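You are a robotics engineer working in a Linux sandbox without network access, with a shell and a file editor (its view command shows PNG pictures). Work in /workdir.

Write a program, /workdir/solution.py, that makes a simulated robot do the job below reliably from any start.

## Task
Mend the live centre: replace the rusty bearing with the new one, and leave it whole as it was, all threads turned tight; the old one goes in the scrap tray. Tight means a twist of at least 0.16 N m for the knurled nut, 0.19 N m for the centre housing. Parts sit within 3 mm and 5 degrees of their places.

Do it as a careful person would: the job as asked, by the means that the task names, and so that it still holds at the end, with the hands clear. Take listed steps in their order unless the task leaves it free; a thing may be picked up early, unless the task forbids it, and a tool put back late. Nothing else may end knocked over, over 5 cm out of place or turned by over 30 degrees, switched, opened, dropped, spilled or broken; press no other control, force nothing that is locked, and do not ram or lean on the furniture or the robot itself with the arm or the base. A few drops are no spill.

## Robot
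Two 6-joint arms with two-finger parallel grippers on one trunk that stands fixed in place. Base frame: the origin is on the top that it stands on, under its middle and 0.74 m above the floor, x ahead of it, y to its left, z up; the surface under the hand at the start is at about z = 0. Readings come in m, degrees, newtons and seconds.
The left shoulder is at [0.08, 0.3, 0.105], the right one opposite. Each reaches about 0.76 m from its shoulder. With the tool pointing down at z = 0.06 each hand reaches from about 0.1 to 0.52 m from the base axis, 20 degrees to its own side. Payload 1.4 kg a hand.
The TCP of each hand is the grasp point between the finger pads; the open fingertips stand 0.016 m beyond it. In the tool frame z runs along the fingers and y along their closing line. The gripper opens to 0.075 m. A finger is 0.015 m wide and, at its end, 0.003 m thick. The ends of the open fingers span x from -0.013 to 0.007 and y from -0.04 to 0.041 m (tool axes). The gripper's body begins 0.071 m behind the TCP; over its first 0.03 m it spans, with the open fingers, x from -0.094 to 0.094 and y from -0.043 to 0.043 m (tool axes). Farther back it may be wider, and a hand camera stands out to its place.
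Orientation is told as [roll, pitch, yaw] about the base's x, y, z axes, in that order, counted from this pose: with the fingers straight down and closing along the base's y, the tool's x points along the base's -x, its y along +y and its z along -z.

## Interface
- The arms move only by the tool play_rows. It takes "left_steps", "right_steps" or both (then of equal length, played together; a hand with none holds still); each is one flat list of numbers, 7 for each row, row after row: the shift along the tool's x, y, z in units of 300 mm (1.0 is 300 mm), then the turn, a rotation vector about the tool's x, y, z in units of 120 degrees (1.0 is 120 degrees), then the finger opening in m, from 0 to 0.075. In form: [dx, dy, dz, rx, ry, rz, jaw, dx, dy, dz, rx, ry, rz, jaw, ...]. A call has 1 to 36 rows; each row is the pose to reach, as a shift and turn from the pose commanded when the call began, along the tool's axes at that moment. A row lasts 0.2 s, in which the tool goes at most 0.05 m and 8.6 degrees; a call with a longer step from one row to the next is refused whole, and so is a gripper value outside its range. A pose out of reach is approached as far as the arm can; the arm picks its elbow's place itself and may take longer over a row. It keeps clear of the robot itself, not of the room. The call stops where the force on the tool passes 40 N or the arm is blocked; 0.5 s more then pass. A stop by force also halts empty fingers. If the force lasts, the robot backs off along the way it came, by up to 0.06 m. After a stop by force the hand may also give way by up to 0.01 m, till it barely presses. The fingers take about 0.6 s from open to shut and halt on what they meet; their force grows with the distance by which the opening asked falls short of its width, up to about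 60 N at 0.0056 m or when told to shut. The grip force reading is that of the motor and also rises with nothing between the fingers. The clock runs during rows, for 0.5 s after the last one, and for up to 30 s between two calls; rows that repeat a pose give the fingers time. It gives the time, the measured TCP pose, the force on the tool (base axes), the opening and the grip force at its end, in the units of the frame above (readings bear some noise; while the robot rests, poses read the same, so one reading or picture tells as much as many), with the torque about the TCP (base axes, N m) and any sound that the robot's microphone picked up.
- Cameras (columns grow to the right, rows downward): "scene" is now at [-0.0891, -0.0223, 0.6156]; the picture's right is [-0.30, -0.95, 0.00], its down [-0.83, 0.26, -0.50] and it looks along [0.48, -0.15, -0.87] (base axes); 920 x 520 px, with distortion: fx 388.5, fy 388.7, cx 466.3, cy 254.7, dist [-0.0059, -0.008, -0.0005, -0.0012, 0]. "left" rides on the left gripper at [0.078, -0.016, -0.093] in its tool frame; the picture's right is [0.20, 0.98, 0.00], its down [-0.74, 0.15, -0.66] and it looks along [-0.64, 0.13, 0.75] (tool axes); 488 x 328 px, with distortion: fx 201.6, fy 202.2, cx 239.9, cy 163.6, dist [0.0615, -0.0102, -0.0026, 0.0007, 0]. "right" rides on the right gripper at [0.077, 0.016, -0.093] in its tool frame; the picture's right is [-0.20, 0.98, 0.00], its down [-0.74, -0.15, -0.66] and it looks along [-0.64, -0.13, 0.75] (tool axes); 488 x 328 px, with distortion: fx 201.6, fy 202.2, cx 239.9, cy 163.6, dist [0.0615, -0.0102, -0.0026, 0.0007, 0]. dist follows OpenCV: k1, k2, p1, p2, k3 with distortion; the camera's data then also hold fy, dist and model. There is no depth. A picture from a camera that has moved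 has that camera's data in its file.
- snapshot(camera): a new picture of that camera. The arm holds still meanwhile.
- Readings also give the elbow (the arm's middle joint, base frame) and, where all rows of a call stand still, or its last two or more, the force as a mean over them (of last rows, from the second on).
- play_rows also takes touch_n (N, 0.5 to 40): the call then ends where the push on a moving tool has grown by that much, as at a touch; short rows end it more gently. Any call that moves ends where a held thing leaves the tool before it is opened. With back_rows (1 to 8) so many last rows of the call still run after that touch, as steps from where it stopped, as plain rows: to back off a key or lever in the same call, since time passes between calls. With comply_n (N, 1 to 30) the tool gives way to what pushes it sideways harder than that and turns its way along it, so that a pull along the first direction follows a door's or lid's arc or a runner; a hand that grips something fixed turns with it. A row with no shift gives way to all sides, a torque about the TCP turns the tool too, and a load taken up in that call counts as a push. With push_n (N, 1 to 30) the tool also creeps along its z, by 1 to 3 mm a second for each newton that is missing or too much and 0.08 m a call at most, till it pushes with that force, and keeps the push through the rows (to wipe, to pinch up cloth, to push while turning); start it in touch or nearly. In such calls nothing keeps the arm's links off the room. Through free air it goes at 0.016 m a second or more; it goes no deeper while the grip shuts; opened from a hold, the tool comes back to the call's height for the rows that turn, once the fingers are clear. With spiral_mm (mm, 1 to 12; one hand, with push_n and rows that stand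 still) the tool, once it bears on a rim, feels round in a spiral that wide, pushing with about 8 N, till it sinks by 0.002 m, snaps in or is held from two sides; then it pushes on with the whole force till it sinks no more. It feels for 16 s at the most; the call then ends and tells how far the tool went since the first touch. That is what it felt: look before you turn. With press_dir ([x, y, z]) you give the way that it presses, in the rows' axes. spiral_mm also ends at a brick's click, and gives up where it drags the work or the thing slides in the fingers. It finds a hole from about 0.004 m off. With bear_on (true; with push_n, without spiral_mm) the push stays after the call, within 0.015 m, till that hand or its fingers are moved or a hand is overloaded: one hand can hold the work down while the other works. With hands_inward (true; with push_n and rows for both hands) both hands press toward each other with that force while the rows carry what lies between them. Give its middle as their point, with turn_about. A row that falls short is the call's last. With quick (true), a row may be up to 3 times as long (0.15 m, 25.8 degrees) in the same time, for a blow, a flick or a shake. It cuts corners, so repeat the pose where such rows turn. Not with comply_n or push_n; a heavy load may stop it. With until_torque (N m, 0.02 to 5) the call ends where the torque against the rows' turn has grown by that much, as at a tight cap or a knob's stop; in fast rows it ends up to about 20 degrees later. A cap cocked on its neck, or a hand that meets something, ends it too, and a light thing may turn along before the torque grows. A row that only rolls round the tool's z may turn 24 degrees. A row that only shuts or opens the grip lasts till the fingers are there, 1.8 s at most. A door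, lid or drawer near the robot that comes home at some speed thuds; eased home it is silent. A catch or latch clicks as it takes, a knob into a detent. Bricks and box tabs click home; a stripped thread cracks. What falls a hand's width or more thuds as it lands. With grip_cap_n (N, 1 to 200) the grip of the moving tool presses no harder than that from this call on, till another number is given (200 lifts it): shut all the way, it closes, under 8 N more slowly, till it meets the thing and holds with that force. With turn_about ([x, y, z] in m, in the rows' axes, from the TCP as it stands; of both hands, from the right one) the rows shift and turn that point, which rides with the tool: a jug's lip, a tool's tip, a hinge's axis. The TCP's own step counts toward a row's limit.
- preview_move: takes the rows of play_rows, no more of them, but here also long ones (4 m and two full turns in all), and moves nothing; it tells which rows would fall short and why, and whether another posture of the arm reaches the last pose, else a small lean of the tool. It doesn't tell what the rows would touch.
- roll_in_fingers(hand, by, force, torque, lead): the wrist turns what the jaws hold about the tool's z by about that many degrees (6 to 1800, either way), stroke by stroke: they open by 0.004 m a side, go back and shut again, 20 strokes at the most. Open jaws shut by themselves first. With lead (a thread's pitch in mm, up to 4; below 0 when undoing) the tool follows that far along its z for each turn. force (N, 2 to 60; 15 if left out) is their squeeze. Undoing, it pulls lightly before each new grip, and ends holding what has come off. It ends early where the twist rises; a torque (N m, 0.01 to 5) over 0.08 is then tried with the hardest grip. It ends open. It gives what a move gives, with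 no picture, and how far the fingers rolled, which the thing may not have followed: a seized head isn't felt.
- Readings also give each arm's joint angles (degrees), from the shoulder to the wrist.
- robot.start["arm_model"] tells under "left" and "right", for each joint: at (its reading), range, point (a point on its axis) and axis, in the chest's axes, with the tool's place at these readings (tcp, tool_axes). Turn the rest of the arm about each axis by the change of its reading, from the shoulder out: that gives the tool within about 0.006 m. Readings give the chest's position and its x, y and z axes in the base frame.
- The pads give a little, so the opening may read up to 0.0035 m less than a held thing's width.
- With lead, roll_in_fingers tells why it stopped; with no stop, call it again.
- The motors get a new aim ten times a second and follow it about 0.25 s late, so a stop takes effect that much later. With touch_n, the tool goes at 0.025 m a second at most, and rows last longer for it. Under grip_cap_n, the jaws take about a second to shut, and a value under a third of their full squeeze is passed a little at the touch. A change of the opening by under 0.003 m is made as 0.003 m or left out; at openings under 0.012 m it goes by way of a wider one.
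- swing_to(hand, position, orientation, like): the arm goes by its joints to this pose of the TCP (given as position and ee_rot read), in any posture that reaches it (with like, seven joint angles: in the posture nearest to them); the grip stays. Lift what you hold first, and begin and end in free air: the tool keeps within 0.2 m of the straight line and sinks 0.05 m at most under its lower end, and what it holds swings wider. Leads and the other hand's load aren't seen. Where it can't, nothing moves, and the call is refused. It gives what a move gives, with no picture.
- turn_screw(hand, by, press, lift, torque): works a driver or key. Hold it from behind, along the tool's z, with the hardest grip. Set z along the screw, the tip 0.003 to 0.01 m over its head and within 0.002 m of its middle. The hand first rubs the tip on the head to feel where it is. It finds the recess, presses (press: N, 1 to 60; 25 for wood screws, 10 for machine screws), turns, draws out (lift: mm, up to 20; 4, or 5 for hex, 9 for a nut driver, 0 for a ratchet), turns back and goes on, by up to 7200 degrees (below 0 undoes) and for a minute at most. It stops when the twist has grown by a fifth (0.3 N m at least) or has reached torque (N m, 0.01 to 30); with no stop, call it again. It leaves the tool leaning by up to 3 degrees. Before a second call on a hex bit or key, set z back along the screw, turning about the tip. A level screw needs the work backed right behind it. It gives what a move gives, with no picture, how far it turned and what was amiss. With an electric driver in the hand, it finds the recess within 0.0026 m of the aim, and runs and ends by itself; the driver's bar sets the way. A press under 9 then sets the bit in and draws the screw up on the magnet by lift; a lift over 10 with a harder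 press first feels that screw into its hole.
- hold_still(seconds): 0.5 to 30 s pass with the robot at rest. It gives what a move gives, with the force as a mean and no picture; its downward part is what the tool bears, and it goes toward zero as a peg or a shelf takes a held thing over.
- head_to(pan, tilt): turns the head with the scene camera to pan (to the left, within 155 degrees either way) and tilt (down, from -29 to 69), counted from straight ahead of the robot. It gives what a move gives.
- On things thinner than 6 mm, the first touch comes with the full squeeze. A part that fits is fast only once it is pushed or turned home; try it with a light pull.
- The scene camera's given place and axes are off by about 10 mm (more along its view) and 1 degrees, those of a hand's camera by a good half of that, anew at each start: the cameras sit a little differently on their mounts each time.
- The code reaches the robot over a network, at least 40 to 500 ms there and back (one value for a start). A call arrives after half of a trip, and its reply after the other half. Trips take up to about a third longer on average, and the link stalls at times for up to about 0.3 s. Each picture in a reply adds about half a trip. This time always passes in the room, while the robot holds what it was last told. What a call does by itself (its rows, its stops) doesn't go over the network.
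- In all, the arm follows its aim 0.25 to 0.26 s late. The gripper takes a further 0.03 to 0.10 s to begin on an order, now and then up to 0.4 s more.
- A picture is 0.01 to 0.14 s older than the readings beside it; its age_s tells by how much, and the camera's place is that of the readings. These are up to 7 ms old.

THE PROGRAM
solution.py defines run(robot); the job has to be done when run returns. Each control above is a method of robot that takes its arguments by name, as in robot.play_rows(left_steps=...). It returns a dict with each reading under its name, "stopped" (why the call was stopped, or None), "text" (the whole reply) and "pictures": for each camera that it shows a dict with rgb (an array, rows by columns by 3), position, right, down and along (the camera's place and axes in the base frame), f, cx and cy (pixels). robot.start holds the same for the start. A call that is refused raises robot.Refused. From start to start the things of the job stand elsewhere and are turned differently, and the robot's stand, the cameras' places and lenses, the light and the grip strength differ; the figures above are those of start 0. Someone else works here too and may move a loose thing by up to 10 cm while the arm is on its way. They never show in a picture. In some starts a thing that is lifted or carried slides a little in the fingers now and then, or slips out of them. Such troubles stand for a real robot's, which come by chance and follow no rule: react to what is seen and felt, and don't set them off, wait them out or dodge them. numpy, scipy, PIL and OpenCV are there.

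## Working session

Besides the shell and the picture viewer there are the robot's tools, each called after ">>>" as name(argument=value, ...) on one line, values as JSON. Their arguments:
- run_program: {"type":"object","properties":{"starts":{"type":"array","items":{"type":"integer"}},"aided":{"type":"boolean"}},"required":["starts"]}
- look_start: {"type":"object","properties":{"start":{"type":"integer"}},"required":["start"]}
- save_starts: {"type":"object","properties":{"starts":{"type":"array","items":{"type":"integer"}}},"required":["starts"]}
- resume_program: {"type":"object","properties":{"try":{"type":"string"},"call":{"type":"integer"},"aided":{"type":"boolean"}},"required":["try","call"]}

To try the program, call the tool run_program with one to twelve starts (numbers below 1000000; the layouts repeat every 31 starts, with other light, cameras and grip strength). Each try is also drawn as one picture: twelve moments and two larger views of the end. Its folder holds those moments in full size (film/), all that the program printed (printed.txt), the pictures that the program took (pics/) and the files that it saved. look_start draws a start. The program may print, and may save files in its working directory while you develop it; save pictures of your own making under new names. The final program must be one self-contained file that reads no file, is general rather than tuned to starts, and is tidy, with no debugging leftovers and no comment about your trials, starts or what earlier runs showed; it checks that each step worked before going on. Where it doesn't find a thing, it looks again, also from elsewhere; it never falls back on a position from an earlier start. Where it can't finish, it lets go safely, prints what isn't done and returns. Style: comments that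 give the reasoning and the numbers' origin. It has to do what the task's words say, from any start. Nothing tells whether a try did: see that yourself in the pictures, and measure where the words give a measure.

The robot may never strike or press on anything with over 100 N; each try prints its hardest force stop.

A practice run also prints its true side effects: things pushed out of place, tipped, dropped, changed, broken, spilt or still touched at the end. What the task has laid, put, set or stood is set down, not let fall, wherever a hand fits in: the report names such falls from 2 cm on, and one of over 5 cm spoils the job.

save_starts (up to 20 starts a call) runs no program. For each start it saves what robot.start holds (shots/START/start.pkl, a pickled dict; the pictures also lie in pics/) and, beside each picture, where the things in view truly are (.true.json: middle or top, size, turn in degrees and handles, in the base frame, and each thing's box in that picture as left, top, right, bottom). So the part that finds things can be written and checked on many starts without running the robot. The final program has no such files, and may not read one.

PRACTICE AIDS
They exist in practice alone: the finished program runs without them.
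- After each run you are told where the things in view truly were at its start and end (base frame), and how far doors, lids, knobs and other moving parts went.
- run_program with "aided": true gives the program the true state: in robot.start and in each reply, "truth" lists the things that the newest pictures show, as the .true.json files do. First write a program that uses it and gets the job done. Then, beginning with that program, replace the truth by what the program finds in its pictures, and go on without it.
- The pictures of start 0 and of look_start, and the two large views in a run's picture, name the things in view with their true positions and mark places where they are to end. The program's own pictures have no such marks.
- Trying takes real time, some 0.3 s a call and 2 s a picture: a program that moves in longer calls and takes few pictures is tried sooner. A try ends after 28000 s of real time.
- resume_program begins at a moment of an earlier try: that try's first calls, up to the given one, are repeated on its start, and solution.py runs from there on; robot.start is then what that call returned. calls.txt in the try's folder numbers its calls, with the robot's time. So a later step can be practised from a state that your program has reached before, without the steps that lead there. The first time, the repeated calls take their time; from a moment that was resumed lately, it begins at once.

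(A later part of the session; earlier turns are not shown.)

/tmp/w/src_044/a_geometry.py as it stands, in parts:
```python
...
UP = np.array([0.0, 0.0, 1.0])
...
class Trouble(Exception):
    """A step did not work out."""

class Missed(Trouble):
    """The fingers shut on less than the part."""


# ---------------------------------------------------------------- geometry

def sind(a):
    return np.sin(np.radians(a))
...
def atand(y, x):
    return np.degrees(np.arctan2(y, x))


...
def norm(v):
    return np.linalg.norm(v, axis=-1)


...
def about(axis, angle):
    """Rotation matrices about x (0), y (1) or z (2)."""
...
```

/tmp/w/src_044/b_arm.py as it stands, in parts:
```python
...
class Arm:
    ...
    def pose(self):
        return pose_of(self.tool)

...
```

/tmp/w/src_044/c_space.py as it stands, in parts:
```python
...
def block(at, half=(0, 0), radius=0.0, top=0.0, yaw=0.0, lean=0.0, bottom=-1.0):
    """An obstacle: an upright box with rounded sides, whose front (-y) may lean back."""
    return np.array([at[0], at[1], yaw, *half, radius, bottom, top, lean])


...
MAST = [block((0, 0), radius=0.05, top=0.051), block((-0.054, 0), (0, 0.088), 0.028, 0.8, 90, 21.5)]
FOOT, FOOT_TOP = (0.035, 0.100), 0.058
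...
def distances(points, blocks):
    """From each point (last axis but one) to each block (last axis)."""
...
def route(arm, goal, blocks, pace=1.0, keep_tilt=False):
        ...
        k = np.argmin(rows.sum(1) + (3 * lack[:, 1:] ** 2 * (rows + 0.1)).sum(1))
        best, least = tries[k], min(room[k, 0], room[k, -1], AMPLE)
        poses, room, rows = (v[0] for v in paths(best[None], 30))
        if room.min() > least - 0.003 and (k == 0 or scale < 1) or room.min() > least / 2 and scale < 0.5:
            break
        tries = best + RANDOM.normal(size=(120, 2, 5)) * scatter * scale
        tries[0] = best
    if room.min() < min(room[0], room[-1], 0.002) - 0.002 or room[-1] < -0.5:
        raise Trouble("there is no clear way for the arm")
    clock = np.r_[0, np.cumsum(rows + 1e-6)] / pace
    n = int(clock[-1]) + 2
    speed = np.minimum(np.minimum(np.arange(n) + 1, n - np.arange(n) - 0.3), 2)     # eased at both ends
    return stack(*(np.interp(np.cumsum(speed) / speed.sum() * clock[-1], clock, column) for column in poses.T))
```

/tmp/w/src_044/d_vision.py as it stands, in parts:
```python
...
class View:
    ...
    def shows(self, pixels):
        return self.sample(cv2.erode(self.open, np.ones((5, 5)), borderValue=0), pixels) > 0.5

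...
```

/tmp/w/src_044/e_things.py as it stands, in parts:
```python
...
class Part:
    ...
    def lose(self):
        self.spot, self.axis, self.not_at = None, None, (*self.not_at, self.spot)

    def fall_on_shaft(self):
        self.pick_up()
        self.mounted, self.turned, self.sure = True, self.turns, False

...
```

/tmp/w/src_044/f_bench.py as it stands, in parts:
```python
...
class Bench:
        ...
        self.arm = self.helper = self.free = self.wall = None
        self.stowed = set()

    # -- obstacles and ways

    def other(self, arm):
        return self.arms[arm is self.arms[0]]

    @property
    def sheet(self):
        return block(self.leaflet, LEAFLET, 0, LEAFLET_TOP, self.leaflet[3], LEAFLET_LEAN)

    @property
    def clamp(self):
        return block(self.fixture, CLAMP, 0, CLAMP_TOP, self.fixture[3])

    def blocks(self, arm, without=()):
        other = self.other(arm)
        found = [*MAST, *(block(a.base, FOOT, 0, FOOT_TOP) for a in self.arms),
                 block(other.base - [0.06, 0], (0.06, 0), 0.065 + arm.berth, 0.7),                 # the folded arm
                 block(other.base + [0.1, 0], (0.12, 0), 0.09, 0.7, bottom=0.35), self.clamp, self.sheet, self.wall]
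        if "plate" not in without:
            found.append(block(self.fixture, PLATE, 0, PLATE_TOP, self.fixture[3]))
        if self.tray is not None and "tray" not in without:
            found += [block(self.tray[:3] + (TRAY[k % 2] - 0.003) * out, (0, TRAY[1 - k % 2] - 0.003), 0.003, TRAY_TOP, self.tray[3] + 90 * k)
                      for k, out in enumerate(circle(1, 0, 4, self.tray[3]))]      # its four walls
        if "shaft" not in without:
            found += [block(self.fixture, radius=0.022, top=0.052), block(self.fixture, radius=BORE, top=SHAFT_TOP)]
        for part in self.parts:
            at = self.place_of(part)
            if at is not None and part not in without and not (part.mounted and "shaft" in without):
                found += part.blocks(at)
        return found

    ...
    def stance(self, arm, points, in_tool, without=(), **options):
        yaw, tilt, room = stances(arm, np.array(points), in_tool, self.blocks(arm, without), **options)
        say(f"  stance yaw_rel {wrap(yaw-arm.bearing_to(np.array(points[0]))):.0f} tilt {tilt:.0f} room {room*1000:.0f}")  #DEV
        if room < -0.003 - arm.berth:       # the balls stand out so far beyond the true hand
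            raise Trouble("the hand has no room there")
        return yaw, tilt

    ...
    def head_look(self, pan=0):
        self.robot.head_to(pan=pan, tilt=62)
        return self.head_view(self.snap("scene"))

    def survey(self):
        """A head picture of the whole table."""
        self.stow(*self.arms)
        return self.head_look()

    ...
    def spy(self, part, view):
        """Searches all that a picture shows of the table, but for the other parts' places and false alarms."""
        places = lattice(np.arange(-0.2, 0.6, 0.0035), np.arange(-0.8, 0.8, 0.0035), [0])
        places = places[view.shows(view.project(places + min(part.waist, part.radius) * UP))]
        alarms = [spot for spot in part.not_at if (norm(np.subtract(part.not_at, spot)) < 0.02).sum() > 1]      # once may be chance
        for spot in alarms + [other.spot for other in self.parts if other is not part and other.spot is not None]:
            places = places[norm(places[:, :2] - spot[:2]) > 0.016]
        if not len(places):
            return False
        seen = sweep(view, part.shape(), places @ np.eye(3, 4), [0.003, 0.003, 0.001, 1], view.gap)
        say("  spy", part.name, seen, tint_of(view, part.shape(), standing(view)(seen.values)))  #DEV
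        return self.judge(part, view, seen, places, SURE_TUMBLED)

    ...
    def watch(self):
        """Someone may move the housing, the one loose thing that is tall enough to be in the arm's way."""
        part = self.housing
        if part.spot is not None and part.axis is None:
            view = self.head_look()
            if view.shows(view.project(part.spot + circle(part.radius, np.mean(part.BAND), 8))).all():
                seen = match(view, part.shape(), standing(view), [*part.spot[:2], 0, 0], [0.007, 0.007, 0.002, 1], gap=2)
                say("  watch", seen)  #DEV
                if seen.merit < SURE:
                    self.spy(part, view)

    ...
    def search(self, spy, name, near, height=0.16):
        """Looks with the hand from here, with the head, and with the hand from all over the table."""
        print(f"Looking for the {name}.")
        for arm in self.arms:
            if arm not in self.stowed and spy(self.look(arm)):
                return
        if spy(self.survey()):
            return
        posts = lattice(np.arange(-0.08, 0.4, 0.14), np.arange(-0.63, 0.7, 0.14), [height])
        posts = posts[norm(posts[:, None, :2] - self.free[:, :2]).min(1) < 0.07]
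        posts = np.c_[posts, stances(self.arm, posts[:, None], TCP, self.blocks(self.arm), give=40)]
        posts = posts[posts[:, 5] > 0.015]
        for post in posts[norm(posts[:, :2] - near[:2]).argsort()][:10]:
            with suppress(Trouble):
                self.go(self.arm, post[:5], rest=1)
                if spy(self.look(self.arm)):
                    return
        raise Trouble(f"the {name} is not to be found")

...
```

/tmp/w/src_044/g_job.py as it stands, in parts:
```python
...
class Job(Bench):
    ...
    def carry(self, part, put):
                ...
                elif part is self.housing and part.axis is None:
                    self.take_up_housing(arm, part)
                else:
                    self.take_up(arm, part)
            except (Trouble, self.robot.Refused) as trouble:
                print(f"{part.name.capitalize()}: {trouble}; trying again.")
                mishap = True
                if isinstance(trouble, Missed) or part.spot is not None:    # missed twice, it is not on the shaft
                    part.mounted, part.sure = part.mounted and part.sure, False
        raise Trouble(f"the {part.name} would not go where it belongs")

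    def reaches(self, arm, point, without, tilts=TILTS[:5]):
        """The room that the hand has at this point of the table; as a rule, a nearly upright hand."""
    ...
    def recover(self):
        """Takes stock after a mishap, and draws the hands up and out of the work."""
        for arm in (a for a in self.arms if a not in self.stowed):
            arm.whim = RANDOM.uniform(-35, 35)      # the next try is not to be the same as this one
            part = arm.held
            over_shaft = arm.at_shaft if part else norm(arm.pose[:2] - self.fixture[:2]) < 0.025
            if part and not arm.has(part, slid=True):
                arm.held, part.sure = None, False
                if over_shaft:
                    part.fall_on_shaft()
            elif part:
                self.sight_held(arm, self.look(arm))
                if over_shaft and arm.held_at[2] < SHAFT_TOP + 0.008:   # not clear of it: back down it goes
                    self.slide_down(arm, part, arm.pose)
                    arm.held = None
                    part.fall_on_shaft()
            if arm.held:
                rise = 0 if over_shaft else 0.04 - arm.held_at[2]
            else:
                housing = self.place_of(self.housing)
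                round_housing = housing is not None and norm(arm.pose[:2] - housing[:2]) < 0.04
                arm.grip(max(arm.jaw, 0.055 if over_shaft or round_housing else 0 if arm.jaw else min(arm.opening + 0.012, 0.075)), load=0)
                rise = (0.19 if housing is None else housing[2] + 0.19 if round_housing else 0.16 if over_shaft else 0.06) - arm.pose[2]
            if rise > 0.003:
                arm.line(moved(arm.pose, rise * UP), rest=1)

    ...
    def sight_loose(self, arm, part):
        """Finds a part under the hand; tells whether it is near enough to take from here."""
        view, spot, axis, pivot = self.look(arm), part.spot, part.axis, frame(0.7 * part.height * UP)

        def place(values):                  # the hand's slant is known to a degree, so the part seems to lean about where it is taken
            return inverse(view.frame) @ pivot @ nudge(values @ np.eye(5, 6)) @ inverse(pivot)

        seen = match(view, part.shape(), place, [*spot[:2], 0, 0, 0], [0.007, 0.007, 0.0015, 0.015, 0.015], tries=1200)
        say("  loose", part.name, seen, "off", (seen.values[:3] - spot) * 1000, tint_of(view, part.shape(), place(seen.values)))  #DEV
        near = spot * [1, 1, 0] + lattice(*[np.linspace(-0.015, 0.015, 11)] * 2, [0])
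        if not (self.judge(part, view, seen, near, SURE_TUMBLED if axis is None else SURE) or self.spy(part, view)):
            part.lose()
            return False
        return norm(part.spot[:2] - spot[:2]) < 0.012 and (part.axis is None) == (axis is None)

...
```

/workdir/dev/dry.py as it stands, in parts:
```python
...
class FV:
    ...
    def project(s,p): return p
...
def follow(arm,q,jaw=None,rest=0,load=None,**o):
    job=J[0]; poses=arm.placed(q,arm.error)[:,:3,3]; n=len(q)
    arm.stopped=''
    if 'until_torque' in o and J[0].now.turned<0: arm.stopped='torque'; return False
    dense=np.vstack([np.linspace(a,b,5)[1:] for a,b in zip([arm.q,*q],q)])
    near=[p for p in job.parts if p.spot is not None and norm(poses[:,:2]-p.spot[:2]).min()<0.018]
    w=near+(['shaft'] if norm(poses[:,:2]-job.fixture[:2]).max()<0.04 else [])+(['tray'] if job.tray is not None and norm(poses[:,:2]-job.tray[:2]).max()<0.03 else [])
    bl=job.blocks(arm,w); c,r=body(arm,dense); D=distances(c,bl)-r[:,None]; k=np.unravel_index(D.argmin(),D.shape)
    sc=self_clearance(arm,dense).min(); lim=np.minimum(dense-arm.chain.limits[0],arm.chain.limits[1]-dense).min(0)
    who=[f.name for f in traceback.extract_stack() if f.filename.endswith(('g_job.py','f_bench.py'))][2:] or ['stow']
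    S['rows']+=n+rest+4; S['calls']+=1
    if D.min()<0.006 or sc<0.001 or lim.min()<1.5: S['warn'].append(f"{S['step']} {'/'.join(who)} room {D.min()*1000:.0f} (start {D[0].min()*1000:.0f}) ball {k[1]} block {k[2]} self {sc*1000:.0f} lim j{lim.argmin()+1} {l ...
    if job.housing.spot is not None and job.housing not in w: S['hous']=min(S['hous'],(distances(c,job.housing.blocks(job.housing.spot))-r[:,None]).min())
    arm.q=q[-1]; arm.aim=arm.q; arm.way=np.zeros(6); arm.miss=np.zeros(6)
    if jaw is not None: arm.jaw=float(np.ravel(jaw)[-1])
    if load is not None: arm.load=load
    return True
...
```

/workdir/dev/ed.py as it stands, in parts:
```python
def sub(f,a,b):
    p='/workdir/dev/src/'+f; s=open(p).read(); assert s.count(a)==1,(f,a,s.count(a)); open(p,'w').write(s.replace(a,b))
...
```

```bash
cd /workdir; ls runs/044_start72/views | sed -n '60,110p' | tr '\n' ' '; tail -40 runs/044_start72/out.txt | cut -c1-200
```

```text
v367_right.jpg v371_head.jpg v373_right.jpg v377_right.jpg v381_right.jpg v390_right.jpg v394_head.jpg v396_right.jpg v400_right.jpg v404_right.jpg v412_right.jpg v468_right.jpg v471_head.jpg v473_right.jpg v475_right.jpg v479_right.jpg v484_right.jpg v487_head.jpg v489_right.jpg v491_right.jpg v493_right.jpg v495_right.jpg v497_right.jpg v499_right.jpg v501_right.jpg v503_right.jpg v505_right.jpg v507_right.jpg v513_right.jpg v520_right.jpg v524_right.jpg v527_head.jpg v529_right.jpg v531_right.jpg v533_right.jpg v535_right.jpg v537_right.jpg v539_right.jpg v541_right.jpg v543_right.jpg v545_right.jpg v547_right.jpg v553_right.jpg v562_right.jpg v567_right.jpg v570_head.jpg v572_right.jpg v574_right.jpg v576_right.jpg v578_right.jpg v581_head.jpg   feet [0.95: o0.95 c0.94 t1.00] [-0.0035, -0.0028, 0.0006, 0.0001, -0.013, -0.0159]
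  watch [0.15: o0.15 c0.26 t0.48] [0.0402, 0.2067, 0.0002, -0.0]
  spy centre housing [0.32: o0.32 c0.41 t0.80] [0.2689, -0.1722, 0.0, 0.0] tint [-0.91 -0.23 -0.06]
  rummage centre housing [0.39: o0.39 c0.38 t0.91] [0.1118, 0.3036, 0.0017, -1.4265, 0.0043] lean 82
  stance yaw_rel 50 tilt 35 room -21
PRINT Centre housing: the hand has no room there; trying again.
=== centre housing: mount
    #639 t=976.2 play_ r n=2 p=[-70.0, -373.6, 199.9] e=[-20.8, 1.2, -44.5] F=[0.6, -0.7, 1.6] Tz=-0.02 o=0.0398 g=0.0 
    #640 t=977.3 head_ r n=0 p=[-70.0, -373.6, 199.8] e=[-20.7, 1.2, -44.5] F=[0.5, -0.2, 1.6] Tz=-0.05 o=0.0398 g=0.2 
    #641 snapshot scene
  feet [0.95: o0.95 c0.94 t1.00] [-0.0035, -0.0028, 0.0005, 0.0001, -0.013, -0.0159]
  watch [0.15: o0.15 c0.24 t0.48] [0.0543, 0.2071, 0.0003, 0.0]
  spy centre housing [0.33: o0.33 c0.41 t0.79] [0.269, -0.1721, 0.0, 0.0] tint [-0.91 -0.23 -0.06]
  rummage centre housing [0.36: o0.36 c0.36 t0.89] [0.4983, -0.4216, 0.0008, -1.1622, -1.1299] lean 87
  stance yaw_rel 50 tilt 35 room -21
PRINT Centre housing: the hand has no room there; trying again.
=== centre housing: mount
    #642 t=980.1 play_ r n=2 p=[-69.8, -374.5, 198.6] e=[-20.4, 0.8, -44.6] F=[1.1, -0.5, -2.6] Tz=-0.06 o=0.0398 g=0.1 
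    #643 t=981.2 head_ r n=0 p=[-69.8, -374.5, 198.8] e=[-20.4, 0.8, -44.6] F=[1.0, 0.3, -2.3] Tz=-0.05 o=0.0398 g=0.1 
    #644 snapshot scene
  feet [0.95: o0.95 c0.94 t1.00] [-0.0036, -0.0027, 0.0006, 0.0003, -0.0128, -0.0159]
  watch [0.19: o0.19 c0.26 t0.48] [0.04, 0.2067, 0.0002, -0.0]
  spy centre housing [0.29: o0.29 c0.41 t0.80] [0.2689, -0.1726, 0.0, 0.0] tint [-0.92 -0.23 -0.06]
  rummage centre housing [0.37: o0.37 c0.36 t0.89] [0.4982, -0.4218, 0.001, -1.1862, -1.144] lean 86
  stance yaw_rel 50 tilt 35 room -21
PRINT Centre housing: the hand has no room there; trying again.
=== centre housing: mount
    #645 t=984.0 play_ r n=2 p=[-69.8, -375.9, 199.2] e=[-20.0, 0.4, -44.5] F=[1.2, -0.5, -2.1] Tz=-0.06 o=0.0398 g=0.1 
    #646 t=985.0 head_ r n=0 p=[-69.7, -375.9, 199.3] e=[-20.0, 0.3, -44.6] F=[1.2, -0.5, -2.8] Tz=-0.04 o=0.0398 g=0.0 
    #647 snapshot scene
  feet [0.95: o0.95 c0.94 t1.00] [-0.0036, -0.0027, 0.0006, 0.0002, -0.0128, -0.0159]
  watch [0.18: o0.18 c0.27 t0.48] [0.0401, 0.2065, 0.0002, 0.0]
  spy centre housing [0.29: o0.29 c0.41 t0.80] [0.2689, -0.1725, 0.0, -0.0] tint [-0.92 -0.23 -0.05]
  rummage centre housing [0.38: o0.38 c0.38 t0.90] [0.1127, 0.3055, -0.0004, -1.4365, 0.0123] lean 82
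  stance yaw_rel 50 tilt 35 room -21
PRINT Centre housing: the hand has no room there; trying again.
PRINT Stopped: the centre housing would not go where it belongs. Not done: mount the centre housing
    #648 t=987.8 play_ r n=2 p=[-70.0, -376.3, 199.2] e=[-19.9, 0.3, -44.6] F=[0.6, -1.4, -2.7] Tz=-0.03 o=0.0398 g=0.1 
    #649 t=991.2 play_ r n=13 p=[285.5, -299.0, 392.0] e=[2.0, -60.4, -3.2] F=[-0.3, -1.9, 1.9] Tz=0.05 o=0.0398 g=0.1 
END sim 991.2 calls 649 real 1115 cpu 108
```

View /workdir/runs/044_start72/views/v487_head.jpg

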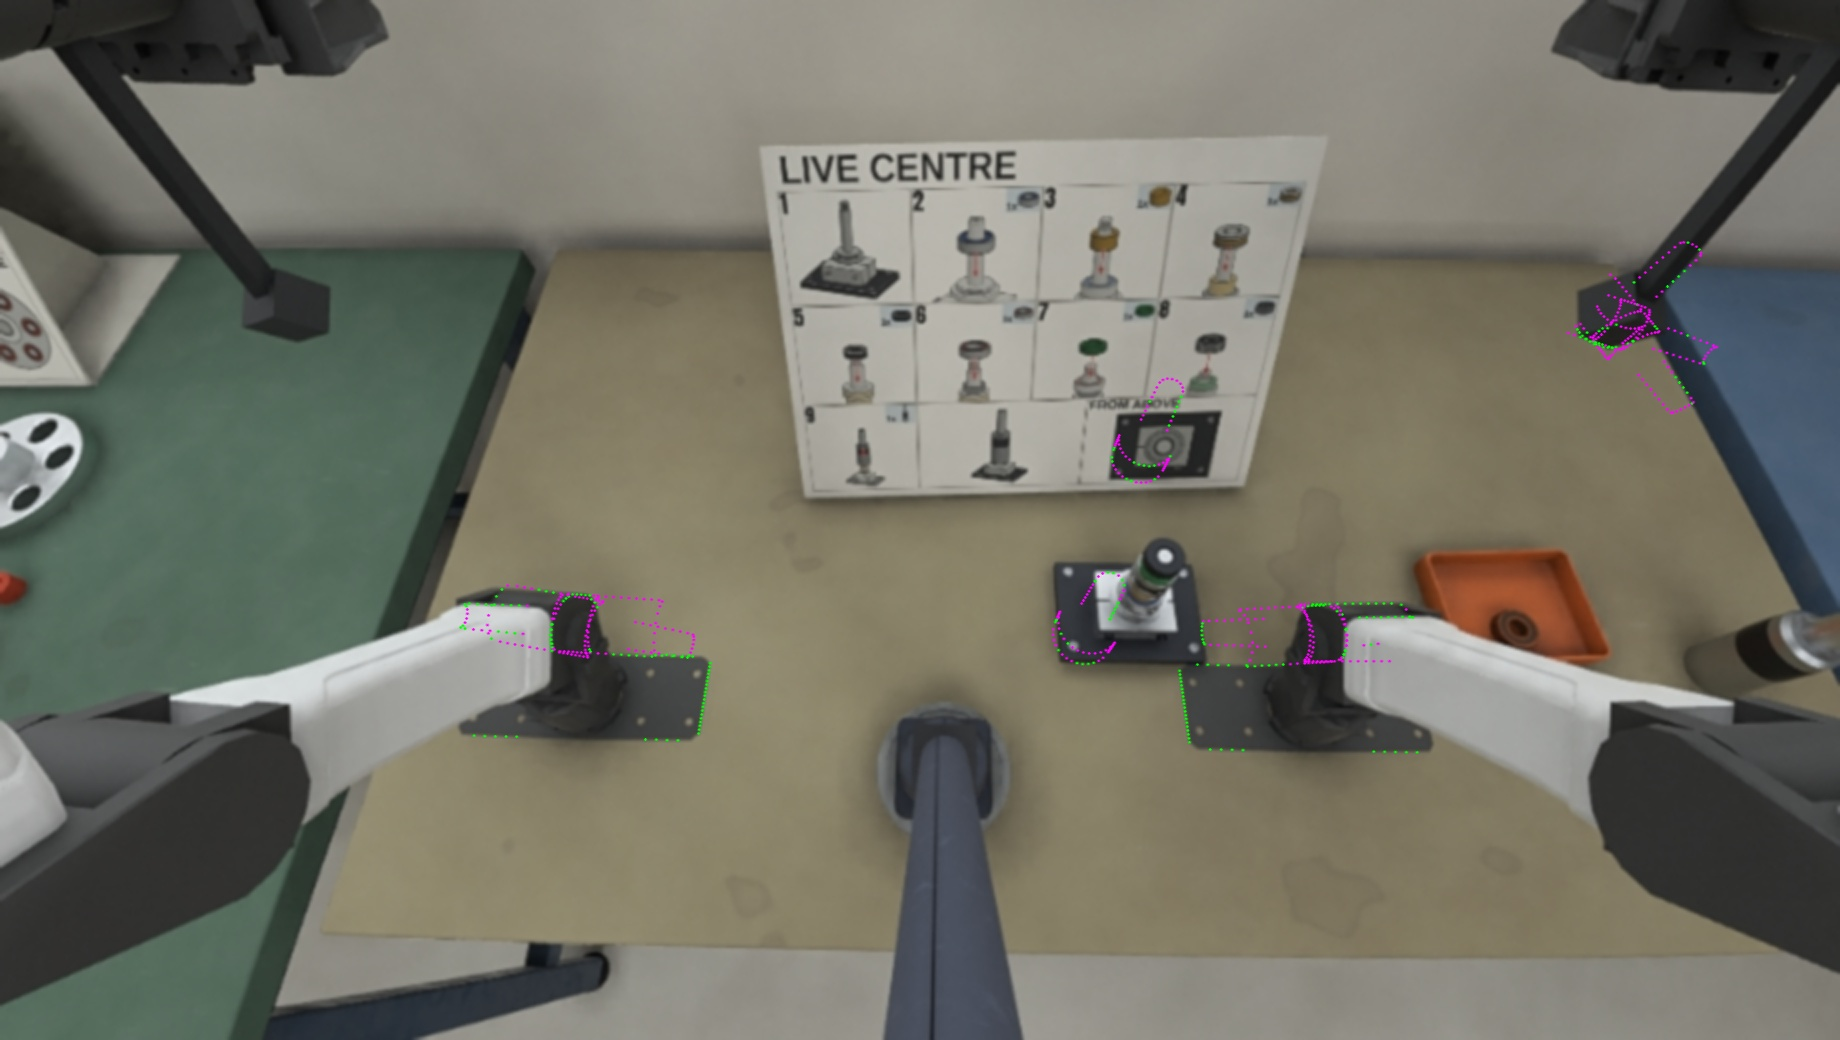

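```bash
cd /workdir; grep -n "spy centre housing \[0.[5-9]\|rummage centre housing \[0.[6-9]" runs/044_start72/out.txt | cut -c1-200; sed -n '/#553 /,/#582 /p' runs/044_start72/out.txt | cut -c1-170; cat dev/ed.py; cat dev/build.py
```

```text
1206:  spy centre housing [0.55: o0.55 c0.57 t0.81] [0.0539, 0.2062, 0.0016, -0.0] tint [-0.89 -0.22 -0.07]
    #553 snapshot right
  mounted centre housing [0.13: o0.13 c0.17 t0.25] [0.1397, -0.1621, 0.0547, -0.0] off [-0.39 -2.02  3.75] tint [-0.02 -0.1  -0.  ]
    #554 t=861.8 play_ r n=3 p=[156.4, -177.2, 159.0] e=[-2.2, -29.9, 42.8] F=[-1.0, 0.4, 1.3] Tz=-0.03 o=0.0499 g=0.1 
    #555 t=863.0 play_ r n=3 p=[153.8, -178.6, 161.2] e=[-0.9, -30.9, 42.6] F=[1.0, 1.6, 2.1] Tz=0.0 o=0.0499 g=0.1 
    #556 t=864.2 play_ r n=3 p=[151.4, -175.2, 157.7] e=[-1.0, -29.2, 43.0] F=[1.2, -0.7, -1.9] Tz=-0.02 o=0.0499 g=0.1 
    #557 t=865.7 play_ r n=3 p=[151.5, -175.4, 158.0] e=[-0.9, -29.2, 43.1] F=[-0.5, 0.8, -1.6] Tz=-0.04 o=0.0 g=26.9 
    #558 t=867.3 play_ r n=3 p=[151.6, -175.6, 158.7] e=[-0.8, -29.4, 43.1] F=[-0.2, 0.2, -1.7] Tz=-0.07 o=0.0505 g=0.1 
    #559 t=868.3 play_ r n=2 p=[152.1, -174.9, 158.4] e=[-1.1, -29.4, 43.5] F=[1.4, -1.1, -2.4] Tz=0.01 o=0.0505 g=0.0 
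    #560 t=869.0 play_ r n=1 p=[152.2, -174.5, 158.1] e=[-1.0, -29.3, 42.9] F=[0.5, -0.4, -3.2] Tz=0.04 o=0.0505 g=0.0 
    #561 t=870.0 play_ r n=2 p=[153.1, -177.2, 160.6] e=[-0.8, -30.9, 42.5] F=[-0.5, 1.3, 1.9] Tz=0.0 o=0.0505 g=0.0 
    #562 snapshot right
  mounted centre housing [0.22: o0.22 c0.20 t0.37] [0.1415, -0.161, 0.058, 0.0] off [ 1.35 -0.95  7.04] tint [-0.26 -0.11 -0.02]
    #563 t=871.3 play_ r n=3 p=[153.3, -176.3, 158.0] e=[-0.7, -29.5, 42.6] F=[-1.7, 0.4, 1.3] Tz=-0.03 o=0.0505 g=0.1 
    #564 t=872.7 play_ r n=3 p=[153.5, -175.6, 157.8] e=[-0.9, -29.8, 43.0] F=[0.3, -0.2, 1.4] Tz=-0.03 o=0.0 g=43.2 
PRINT Centre housing: the fingers shut to 0 mm, which is not its width; trying again.
=== centre housing: mount
    #565 t=874.3 play_ r n=3 p=[153.5, -175.7, 157.7] e=[-0.8, -29.8, 42.9] F=[-1.1, -0.2, 1.2] Tz=0.02 o=0.0548 g=0.1 
    #566 t=875.6 play_ r n=4 p=[153.5, -176.1, 180.3] e=[-0.7, -29.8, 42.9] F=[1.1, -0.5, -2.3] Tz=0.03 o=0.0548 g=0.1 
PRINT Looking for the centre housing.
    #567 snapshot right
  spy centre housing [0.49: o0.49 c0.39 t0.92] [0.0659, 0.2258, 0.0001, -0.0] tint [-1.13 -0.16 -0.04]
  rummage centre housing [0.37: o0.37 c0.37 t0.89] [0.2506, -0.2357, -0.0018, 1.515, -0.0159] lean 87
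    #568 t=879.3 play_ r n=8 p=[286.2, -244.2, 390.9] e=[4.3, -59.9, 8.6] F=[-1.1, 1.0, -1.8] Tz=-0.05 o=0.0398 g=0.0 
    #569 t=880.3 head_ r n=0 p=[286.3, -244.5, 391.1] e=[3.5, -59.9, 9.5] F=[-1.7, 1.6, -3.0] Tz=-0.05 o=0.0398 g=0.0 
    #570 snapshot scene
  feet [1.00: o1.00 c0.97 t1.00] [-0.0035, -0.0028, 0.0005, 0.0001, -0.013, -0.0157]
  spy centre housing [0.30: o0.30 c0.40 t0.88] [0.4248, -0.6048, 0.0002, -0.0] tint [-0.87 -0.21 -0.06]
  rummage centre housing [0.34: o0.34 c0.37 t0.82] [0.5345, -0.7146, -0.0006, 1.1498, 1.1632] lean 86
    #571 t=884.3 play_ r n=7 p=[213.5, -87.4, 240.7] e=[-1.7, -19.3, 56.5] F=[-1.1, -1.5, -2.4] Tz=0.01 o=0.0398 g=0.1 
    #572 snapshot right
  spy centre housing [0.24: o0.24 c0.40 t0.86] [0.0732, 0.2231, -0.0003, -0.0] tint [-1.08 -0.22 -0.06]
  rummage centre housing [0.33: o0.33 c0.42 t0.95] [-0.0034, 0.4353, 0.0033, -1.546, -0.1519] lean 89
    #573 t=887.1 play_ r n=5 p=[83.6, -90.4, 243.3] e=[-2.1, -20.1, 89.1] F=[0.8, 2.2, 2.4] Tz=0.01 o=0.0398 g=0.1 
    #574 snapshot right
  spy centre housing [0.25: o0.25 c0.57 t0.90] [0.0637, 0.2216, 0.0007, -0.0] tint [-1.07 -0.2  -0.06]
  rummage centre housing [0.42: o0.42 c0.38 t0.81] [0.1319, 0.4046, -0.0023, -1.6161, 0.163] lean 87
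    #575 t=891.0 play_ r n=10 p=[200.8, -344.9, 241.2] e=[0.5, -27.3, -24.9] F=[0.7, 2.0, 1.7] Tz=-0.05 o=0.0398 g=0.0 
    #576 snapshot right
  spy centre housing [0.25: o0.25 c0.34 t0.26] [0.4231, -0.6972, -0.0003, 0.0] tint [-0.61 -0.62 -0.06]
  rummage centre housing [0.49: o0.49 c0.36 t0.52] [0.4896, -0.7289, -0.0017, -1.2603, 0.1983] lean 73
    #577 t=895.4 play_ r n=13 p=[-24.9, -225.7, 239.1] e=[-2.7, -29.0, 144.2] F=[0.7, 1.0, 1.5] Tz=0.0 o=0.0398 g=0.2 
    #578 snapshot right
  spy centre housing [0.55: o0.55 c0.57 t0.81] [0.0539, 0.2062, 0.0016, -0.0] tint [-0.89 -0.22 -0.07]
  rummage centre housing [0.55: o0.55 c0.56 t0.82] [0.0549, 0.1673, 0.0065, -1.738, -0.0135] lean 80
=== centre housing: mount
  stance yaw_rel 50 tilt 35 room -21
PRINT Centre housing: the hand has no room there; trying again.
=== centre housing: mount
    #579 t=897.3 play_ r n=2 p=[-23.2, -228.5, 239.2] e=[0.8, -35.0, 142.1] F=[0.8, 0.8, 1.5] Tz=0.0 o=0.0398 g=0.0 
    #580 t=898.4 head_ r n=0 p=[-25.4, -229.8, 239.7] e=[1.3, -35.3, 143.1] F=[1.7, 1.9, 1.7] Tz=0.06 o=0.0398 g=0.2 
    #581 snapshot scene
  feet [0.92: o0.92 c0.93 t1.00] [-0.0035, -0.0028, 0.0006, 0.0002, -0.013, -0.016]
  watch [0.15: o0.15 c0.24 t0.50] [0.0543, 0.2071, 0.0003, 0.0]
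  spy centre housing [0.26: o0.26 c0.41 t0.81] [0.2692, -0.1725, 0.0, 0.0] tint [-0.96 -0.24 -0.05]
  rummage centre housing [0.47: o0.47 c0.49 t0.85] [0.4208, -0.6288, -0.0009, 1.044, 0.957] lean 81
  stance yaw_rel 50 tilt 35 room -21
PRINT Centre housing: the hand has no room there; trying again.
=== centre housing: mount
    #582 t=901.2 play_ r n=2 p=[-22.2, -230.7, 241.1] e=[2.0, -36.7, 142.0] F=[1.5, 0.6, 2.4] Tz=-0.03 o=0.0398 g=0.1 
def sub(f,a,b):
    p='/workdir/dev/src/'+f; s=open(p).read(); assert s.count(a)==1,(f,a,s.count(a)); open(p,'w').write(s.replace(a,b))
def between(f,a,b,new):
    p='/workdir/dev/src/'+f; s=open(p).read(); assert s.count(a)==1,(f,a,s.count(a)); i=s.index(a); j=s.index(b,i) if b else len(s); open(p,'w').write(s[:i]+new+s[j:])
"""build.py final | dev [extra.py]: joins dev/src/*.py into solution.py"""
import sys,glob,re
mode=sys.argv[1]; out=''
for f in sorted(glob.glob('/workdir/dev/src/[a-z]_*.py')):
    s=open(f).read(); s=re.sub(r'^from [a-z]_\w+ import \*\n','',s,flags=re.M)
    if mode=='final': s=re.sub(r'^.*#DEV\n','',s,flags=re.M)
    out+=s
if mode!='final':
    for f in sys.argv[2:]: out+='\n\n'+open(f).read()
    out+='\n\n'+open('/workdir/dev/hook.py').read()
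open('/workdir/solution.py','w').write(out); compile(out,'solution.py','exec'); print(len(out.splitlines()),'lines')
```

```bash
cd /workdir; grep -n "PRINT" runs/044_start37/out.txt runs/044_start97/out.txt | cut -c1-200; grep -n -B14 -A30 "lost it in turning" runs/044_start37/out.txt | cut -c1-220
```

```text
runs/044_start37/out.txt:781:PRINT The knurled nut did not go on; trying again.
runs/044_start37/out.txt:860:PRINT Knurled nut: the fingers lost it in turning; trying again.
runs/044_start37/out.txt:892:PRINT The knurled nut is tight.
runs/044_start37/out.txt:1000:PRINT The centre housing is tight.
runs/044_start37/out.txt:1002:PRINT The live centre is mended.
runs/044_start97/out.txt:405:PRINT New bearing: the arm was stopped on its way; trying again.
runs/044_start97/out.txt:423:PRINT New bearing: the arm would meet the robot's own body; trying again.
runs/044_start97/out.txt:440:PRINT New bearing: the hand has no room to get at it; trying again.
runs/044_start97/out.txt:447:PRINT Looking for the new bearing.
runs/044_start97/out.txt:633:PRINT The thrust race did not go on; trying again.
runs/044_start97/out.txt:964:PRINT The knurled nut is tight.
runs/044_start97/out.txt:1085:PRINT The centre housing is tight.
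runs/044_start97/out.txt:1087:PRINT The live centre is mended.
846-    #366 t=588.6 play_ r n=3 p=[207.7, -153.7, 133.4] e=[-1.3, -1.4, 167.1] F=[-0.5, -3.6, -0.2] Tz=0.07 o=0.0288 g=31.5 
847-    #367 t=591.7 play_ r n=12 p=[210.4, -154.1, 134.4] e=[0.7, 1.7, -80.6] F=[0.5, 1.7, 0.0] Tz=0.06 o=0.0291 g=32.0 
848-  stroke turned 1.34 by -248 
849-    #368 t=595.4 play_ r n=15 p=[209.5, -154.7, 134.5] e=[-2.1, -1.4, 166.8] F=[0.5, 1.1, 0.7] Tz=-0.02 o=0.047 g=0.1 
850-  wound off [-0.46  0.23  1.29]
851-    #369 t=597.7 play_ r n=3 p=[209.4, -154.7, 133.9] e=[-1.6, -1.5, 167.3] F=[-2.2, -1.5, 0.4] Tz=0.01 o=0.0288 g=31.2 
852-    #370 t=601.1 play_ r n=12 p=[210.5, -153.4, 134.5] e=[0.8, 2.1, -80.2] F=[1.5, 0.4, 0.3] Tz=0.05 o=0.0288 g=31.7 
853-        T knurled nut [0.212, -0.156, 0.121] tilt 0 z [0.115, 0.127]
854-  stroke turned 0.66 by -248 
855-    #371 t=604.8 play_ r n=15 p=[207.6, -154.1, 133.3] e=[-2.3, -1.6, 166.9] F=[0.3, 1.6, 0.9] Tz=-0.03 o=0.0468 g=0.0 
856-  wound off [-1.63  0.13  1.33]
857-    #372 t=607.1 play_ r n=3 p=[204.3, -153.0, 131.5] e=[-1.1, -1.5, 167.1] F=[-1.0, -2.3, -0.3] Tz=0.06 o=0.028 g=31.0 
858-    #373 t=609.4 play_ r n=13 p=[219.0, -147.1, 132.1] e=[3.0, -4.2, 31.4] F=[0.0, 0.7, 2.2] Tz=-0.3 o=0.026 g=26.8 ['stopped in row 9 (right hand): the torque grew by the amount asked; the commanded pose is now the 
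859-  stroke turned 0.29 by -136 stopped in row 9 (right hand): the torque grew by the amount asked; the commanded pose is now the measured one
860:PRINT Knurled nut: the fingers lost it in turning; trying again.
861-=== knurled nut: mount
862-    #374 t=610.2 swing r n=0 p=[220.0, -146.3, 131.9] e=[3.2, -4.6, 32.6] F=[1.7, 0.4, -0.4] Tz=0.11 o=0.0255 g=28.8 
863-    #375 t=611.5 play_ r n=3 p=[218.8, -146.2, 130.7] e=[2.1, -4.1, 31.3] F=[-1.0, -1.6, -2.2] Tz=0.02 o=0.0546 g=0.1 
864-    #376 t=612.9 play_ r n=4 p=[220.5, -147.5, 158.9] e=[2.4, -3.8, 31.3] F=[-2.3, -0.5, -1.7] Tz=-0.04 o=0.0546 g=0.0 
865-    #377 t=614.0 head_ r n=0 p=[220.4, -147.7, 159.0] e=[2.4, -3.7, 31.3] F=[-2.4, 0.2, -3.1] Tz=-0.02 o=0.0546 g=0.1 
866-    #378 snapshot scene
867-  feet [0.98: o0.98 c0.93 t1.00] [0.0008, 0.0067, -0.004, -0.0105, 0.0036, 0.0035]
868-  watch [0.78: o0.78 c0.65 t0.79] [0.0583, 0.1039, 0.0011, 0.0]
869-  swing [ 150. -125.  125.    0.]
870-    #379 t=615.8 play_ r n=4 p=[210.4, -150.3, 130.7] e=[2.3, -0.9, 42.9] F=[0.6, -0.3, 1.9] Tz=-0.01 o=0.0546 g=0.1 
871-    #380 snapshot right
872-  fixture [1.00: o1.00 c1.00 t0.99]  [ 0.16  0.72  0.34  0.5   1.35 -0.76  4.12  1.14  3.07 -0.3  -0.81] shift [-0.12 -0.03  0.13  0.06 -0.02]
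873-  swing [ 150. -125.  125.    0.]
874-    #381 t=618.6 play_ r n=9 p=[208.0, -153.8, 133.3] e=[-2.6, -1.5, 166.9] F=[0.2, 2.2, 1.0] Tz=-0.03 o=0.0476 g=0.1 
875-  wound off [-1.31  0.66  1.9 ]
876-    #382 t=620.9 play_ r n=3 p=[206.4, -153.4, 131.4] e=[-1.4, -1.6, 167.1] F=[0.0, -3.4, -0.2] Tz=0.02 o=0.0286 g=30.9 
877-    #383 t=622.0 play_ r n=12 p=[209.0, -153.3, 130.3] e=[-0.2, -2.0, 151.7] F=[0.9, -0.8, 0.1] Tz=-0.3 o=0.0291 g=28.2 ['stopped in row 3 (right hand): the torque grew by the amount asked; the commanded pose is now 
878-  stroke turned 0.26 by -15 stopped in row 3 (right hand): the torque grew by the amount asked; the commanded pose is now the measured one
879-    #384 t=622.8 swing r n=0 p=[209.4, -153.7, 130.0] e=[0.1, -2.0, 154.3] F=[0.6, -0.2, 0.9] Tz=0.24 o=0.0291 g=27.6 
880-    #385 t=624.9 play_ r n=7 p=[211.7, -151.9, 130.8] e=[1.6, -1.7, 62.6] F=[-2.2, -1.8, -2.7] Tz=0.04 o=0.047 g=0.1 
881-  wound off [ 0.74  1.02 -0.15]
882-    #386 t=627.2 play_ r n=3 p=[211.4, -151.6, 130.8] e=[1.7, -1.7, 62.1] F=[-4.4, -1.0, 0.6] Tz=0.08 o=0.0288 g=31.3 
883-    #387 t=632.0 play_ r n=15 p=[211.4, -151.7, 131.3] e=[2.3, -0.8, 37.4] F=[-0.3, 0.2, 0.8] Tz=-0.03 o=0.0283 g=29.3 ['stopped in row 12 (right hand): the torque grew by the amount asked; the commanded pose is now 
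884-  stroke turned 0.20 by -25 stopped in row 12 (right hand): the torque grew by the amount asked; the commanded pose is now the measured one
885-    #388 t=632.8 swing r n=0 p=[211.2, -151.7, 131.3] e=[2.3, -0.7, 37.4] F=[0.0, 0.1, 0.3] Tz=0.0 o=0.0283 g=29.1 
886-    #389 t=634.1 play_ r n=3 p=[211.9, -152.4, 131.2] e=[2.0, -0.8, 37.4] F=[-0.4, 0.9, 0.0] Tz=0.02 o=0.0504 g=0.1 
887-  swing [ 150. -125.  125.    0.]
888-    #390 t=635.1 play_ r n=2 p=[209.8, -150.3, 131.6] e=[1.8, -1.1, 42.9] F=[2.8, 1.8, 0.3] Tz=0.0 o=0.0504 g=0.0 
889-    #391 snapshot right
890-  fixture [1.00: o1.00 c1.00 t0.99]  [ 0.11  0.74  0.37  0.41  1.41 -0.62  4.12  1.13  3.05 -0.3  -0.81] shift [ 0.34 -0.03 -0.24 -0.18  0.04]
```

```bash
cd /workdir; cat > /tmp/w/e45.py <<'EOF'
import sys; sys.path.insert(0,'/workdir/dev')
from ed import *
sub('a_geometry.py','''class Missed(Trouble):
    """The fingers shut on less than the part."""
''','''class Missed(Trouble):
    """The fingers shut on less than the part."""


class Cramped(Trouble):
    """The hand cannot get to a place."""
''')
sub('f_bench.py','raise Trouble("the hand has no room there")','raise Cramped("the hand has no room there")')
sub('c_space.py','raise Trouble("there is no clear way for the arm")','raise Cramped("there is no clear way for the arm")')
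sub('g_job.py','''            part.lose()
            raise Trouble("the hand has no room to get at it")
''','''            raise Cramped("the hand has no room to get at it")
''')
sub('g_job.py','''                    part.mounted, part.sure = part.mounted and part.sure, False
''','''                    part.mounted, part.sure = part.mounted and part.sure, False
                if isinstance(trouble, Cramped) and part.spot is not None:  # it may only have seemed to be there
                    part.lose()
''')
sub('g_job.py','''                if over_shaft:
                    part.fall_on_shaft()
            elif part:
''','''                if over_shaft:
                    part.fall_on_shaft()
                elif part is self.housing:  # it may still stand there, in the hand's way
                    part.spot = arm.pose[:3] * [1, 1, 0]
            elif part:
''')
sub('f_bench.py','''        places = places[view.shows(view.project(places + min(part.waist, part.radius) * UP))]
''','''        places = places[view.shows(view.project(places + min(part.waist, part.radius) * UP))]
        places = places[distances(places, [*MAST, *self.feet, self.sheet, self.wall]).min(-1) > 0]
''')
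sub('f_bench.py','''    def blocks(self, arm, without=()):
        other = self.other(arm)
        found = [*MAST, *(block(a.base, FOOT, 0, FOOT_TOP) for a in self.arms),
''','''    @property
    def feet(self):
        return [block(arm.base, FOOT, 0, FOOT_TOP) for arm in self.arms]

    def blocks(self, arm, without=()):
        other = self.other(arm)
        found = [*MAST, *self.feet,
''')
sub('f_bench.py','''            view = self.head_look()
            if view.shows(''','''            view = self.head_look(round(0.4 * atand(part.spot[1], part.spot[0] + 0.09)))   # the feet stay in view
            if view.shows(''')
sub('f_bench.py','''        if spy(self.survey()):
            return
''','''        if spy(self.survey()) or any(spy(self.head_look(np.copysign(35, near[1]) * side)) for side in (1, -1)):
            return
''')
sub('f_bench.py','''        for post in posts[norm(posts[:, :2] - near[:2]).argsort()][:10]:
''','''        viewed = posts[:, :2] + (height - 0.03) * about(2, posts[:, 3])[:, :2, 0]     # the camera looks ahead of the fingers
        for post in posts[norm(viewed - near[:2]).argsort()][:10]:
''')
EOF
python3 /tmp/w/e45.py; cat dev/hook.py; cat dev/dry.py | head -120
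```

```text
# ---- development harness
import pickle as _pk, time as _time, traceback as _tb, copy as _copy
np.set_printoptions(precision=2,suppress=True,linewidth=220)
_OUT=[None]; _LAST={'clock':0,'n':0,'truth':None,'pic':0}
def say(*a):
    if _OUT[0] is None: _OUT[0]=open('out.txt','w')
    print(*a,file=_OUT[0],flush=True)
_print=print
def print(*a,**k):
    _print(*a,**k)
    if 'file' not in k: say('PRINT',*a)
def _pack(r):
    r=dict(r); r['pictures']={k:{**v,'rgb':cv2.imencode('.png',v['rgb'])[1]} for k,v in (r.get('pictures') or {}).items()}; return r
def _unpack(r):
    r=dict(r); r['pictures']={k:{**v,'rgb':cv2.imdecode(v['rgb'],-1)} for k,v in r['pictures'].items()}; return r
def truth(name):
    for t in _LAST['truth'] or []:
        if name in t['name']: return t
_VIEWS=[]
def keep_view(v,name):
    flush_views(); _VIEWS.append((v,f"v{_LAST['n']:03d}_{name}.jpg"))
def flush_views():
    import os,sys; sys.path.insert(0,'/workdir/dev'); import viz
    os.makedirs('views',exist_ok=True)
    while _VIEWS:
        v,n=_VIEWS.pop(); viz.save(viz.draw(v,2),'views/'+n)
def tint_of(view,shape,placed):
    px=view.pixels(apply(shape.facing(placed),shape.spots)); ok=view.shows(px)
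    return 'tint '+str(np.median(view.sample(view.layers,px)[ok],0)[:3]) if ok.any() else ''
def check_held(arm):
    key={'knurled nut':'nut','green seal':'seal','red bearing':'red','distance ring':'distance','thrust race':'thrust','brass spacer':'brass'}.get(arm.held.name,arm.held.name); t=truth(key)
    if t:
        M=arm.tool@arm.grasp; c=M[:3,3]+M[:3,2]*arm.held.height/2; say('  held est-true mm',(c-t['centre'])*1000,'tilt est',round(np.degrees(np.arccos(M[2,2])),1),'true',t['tilt'])
class Logged:
    def __init__(s,robot,write=True):
        s.robot=robot; s.start=robot.start; s.Refused=robot.Refused; s.f=open('log.pkl','wb') if write else None; s.keep('start',{},robot.start); s.seen={}
    def keep(s,name,kw,r):
        if s.f: _pk.dump((name,kw,_pack(r)),s.f); s.f.flush()
        if r.get('truth'): _LAST['truth']=r['truth']
    def __getattr__(s,name):
        def call(**kw):
            try: r=getattr(s.robot,name)(**kw)
            except s.Refused as e:
                say('   REFUSED',name,str(e)[:300])
                if s.f: _pk.dump((name,kw,{'refused':str(e),'pictures':{}}),s.f)
                raise
            s.keep(name,kw,r); _LAST['n']+=1; _LAST['clock']=r.get('clock',_LAST['clock'])
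            extra=[l for l in r['text'].split('\n') if l and not l.startswith(('left_','right_','clock','chest','head pan','truth','right joints allow','left joints allow','stops so far'))]
            side='left' if 'left_steps' in kw or kw.get('hand')=='left' else 'right'
            if name=='snapshot': say(f"    #{_LAST['n']} snapshot {kw['camera']}")
            elif side+'_position' in r: say(f"    #{_LAST['n']} t={r['clock']} {name[:5]} {side[0]} n={len(kw.get(side+'_steps',[]))//7} p={(np.array(r[side+'_position'])*1000).round(1).tolist()} e={r[side+'_ee_rot']} F={r[side+'_contact_force']} Tz={r[side+'_ft_torque'][2]} o={r[side+'_opening']} g={r[side+'_grip_force']}",extra or '')
            for t in r.get('truth') or []:
                if 'centre' in t:
                    v=(t['centre'],t.get('tilt')); o=s.seen.get(t['name'])
                    if o is None or np.abs(np.subtract(o[0],v[0])).max()>0.0011 or abs((o[1] or 0)-(v[1] or 0))>1:
                        s.seen[t['name']]=v; say(f"        T {t['name']} {t['centre']} tilt {t.get('tilt')} z {t.get('foot_top_z')}")
            return r
        return call
_run=run
def run(robot):
    t=_time.time(); c=_time.process_time()
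    try: _run(Logged(robot))
    except Exception: say(_tb.format_exc()); raise
    finally: flush_views(); say('END sim',_LAST['clock'],'calls',_LAST['n'],'real',round(_time.time()-t),'cpu',round(_time.process_time()-c))
"""Kinematic dry run of the whole job: python3 dev/dry.py [-v] starts..."""
import sys,glob,pickle,json,time,builtins,traceback; sys.path[:0]=['/workdir/dev','/workdir/dev/src']
from logs import load
V='-v' in sys.argv; 
builtins.say=(lambda *a:print(*a)) if V else (lambda *a:None); builtins.keep_view=lambda *a:None; builtins.tint_of=lambda *a:''; builtins.check_held=lambda a:None
import g_job,b_arm
from g_job import *
np.set_printoptions(precision=3,suppress=True,linewidth=200)
class Robot:
    class Refused(Exception): pass
    def __init__(s,k):
        d=sorted(glob.glob(f'/workdir/runs/017_start{k}')+glob.glob(f'/workdir/runs/019_start{k}')+glob.glob(f'/workdir/runs/020_start{k}')+glob.glob(f'/workdir/runs/02[3-9]_start{k}'))
        for x in d[::-1]:
            L=load(x); P=[l[2] for l in L if l[0]=='snapshot' and 'scene' in l[2]['pictures']]
            if P: break
        s.start=L[0][2]; s.pic=P[0]; s.k=k
    def head_to(s,**k): pass
    def snapshot(s,**k): return s.pic
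class FV:
    layers=np.ones((2,2,4))
    def project(s,p): return p
    def sample(s,im,p): return np.ones(len(p))
J=[None]; S={}
def follow(arm,q,jaw=None,rest=0,load=None,**o):
    job=J[0]; poses=arm.placed(q,arm.error)[:,:3,3]; n=len(q)
    arm.stopped=''
    if 'until_torque' in o and J[0].now.turned<0: arm.stopped='torque'; return False
    dense=np.vstack([np.linspace(a,b,5)[1:] for a,b in zip([arm.q,*q],q)])
    near=[p for p in job.parts if p.spot is not None and norm(poses[:,:2]-p.spot[:2]).min()<0.018]
    w=near+(['shaft'] if norm(poses[:,:2]-job.fixture[:2]).max()<0.04 else [])+(['tray'] if job.tray is not None and norm(poses[:,:2]-job.tray[:2]).max()<0.03 else [])
    bl=job.blocks(arm,w); c,r=body(arm,dense); D=distances(c,bl)-r[:,None]; k=np.unravel_index(D.argmin(),D.shape)
    sc=self_clearance(arm,dense).min(); lim=np.minimum(dense-arm.chain.limits[0],arm.chain.limits[1]-dense).min(0)
    who=[f.name for f in traceback.extract_stack() if f.filename.endswith(('g_job.py','f_bench.py'))][2:] or ['stow']
    S['rows']+=n+rest+4; S['calls']+=1
    if D.min()<0.006 or sc<0.001 or lim.min()<1.5: S['warn'].append(f"{S['step']} {'/'.join(who)} room {D.min()*1000:.0f} (start {D[0].min()*1000:.0f}) ball {k[1]} block {k[2]} self {sc*1000:.0f} lim j{lim.argmin()+1} {lim.min():.1f}")
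    if job.housing.spot is not None and job.housing not in w: S['hous']=min(S['hous'],(distances(c,job.housing.blocks(job.housing.spot))-r[:,None]).min())
    arm.q=q[-1]; arm.aim=arm.q; arm.way=np.zeros(6); arm.miss=np.zeros(6)
    if jaw is not None: arm.jaw=float(np.ravel(jaw)[-1])
    if load is not None: arm.load=load
    return True
Arm.steer=follow; Arm.has=lambda s,p,slid=0:s.jaw==0
def touch(s,pose,beyond=0): s.line(pose,step=0.008,rest=1); return 0.0
Arm.touch_down=touch
class Dry(Job):
    def look(s,arm): S['looks']+=1; return FV()
    def sight_fixture(s,arm): arm.calibrated=True; return s.look(arm)
    def sight_held(s,*a): return True
    def sight_taken(s,*a): pass
    def sight_mounted(s,part,view,*a): return np.zeros(3)
    def watch(s): pass
    def find_camera(s,arm,view): arm.camera_share=1; arm.camera=arm.told_camera
    def draw_out(s,arm,part):
        b=part.spot; Job.draw_out(s,arm,part); print('    draw_out',part.name,arm.side,b,part.spot)
    def gauge(s,arm): pass
    def is_bare(s,*a): return True
    def sight_loose(s,arm,part): s.look(arm); return True
    def spy_tray(s,view): return True if isinstance(view,FV) else Job.spy_tray(s,view)
    def map_table(s):
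        Job.map_table(s)
        if s.robot.k==0: s.tray=np.array([0.15,-0.49,0,92])
    def start_thread(s,*a): return True
    def stroke(s,part,first,last,*a,**k):
        s.now=part; t=part.turned; r=Job.stroke(s,part,first,last,*a,**k)
        if r: part.turned=0
        return r
    def swing(s,part):
        r=Job.swing(s,part); S['swing'][part.name[:3]]=tuple(map(int,r)); return r
    def carry(s,part,put):
        S['step']=f'{part.name}:{put.__name__}'; return Job.carry(s,part,put)
    def recover(s): raise RuntimeError('recover')
    def set_down(s,arm,part,spot,*a):
        S['spots'].append((part.name[:3],arm.side[0],*(spot[:2]*1000).round().astype(int).tolist())); Job.set_down(s,arm,part,spot,*a)
if __name__=='__main__':
  for k in [int(a) for a in sys.argv[1:] if a!='-v'] or range(31):
    S.update(rows=0,calls=0,looks=0,warn=[],step='',swing={},hous=9,spots=[]); t=time.time()
    job=J[0]=Dry(Robot(k)); g_job.print=(lambda *a: print('   ',*a) if 'is tight' not in a[0] else None)
    try: job.mend(); res='ok'
    except Exception as e: res=f"FAIL {S['step']} {e} "+' '.join(f'{f.name}:{f.lineno}' for f in traceback.extract_tb((e.__context__ or e).__traceback__))
    print(k,job.arm and job.arm.side,res,f"t~{S['rows']*0.2:.0f} calls {S['calls']} looks {S['looks']} cpu {time.time()-t:.0f} swing {S['swing']} hous {S['hous']*1000:.0f} {[x for x in S['spots'] if x[0] in('cen','new','rus')]}")
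    if V: print(S['spots'])
    for w in S['warn'][:(99 if V else 4)]: print('      ',w)
```

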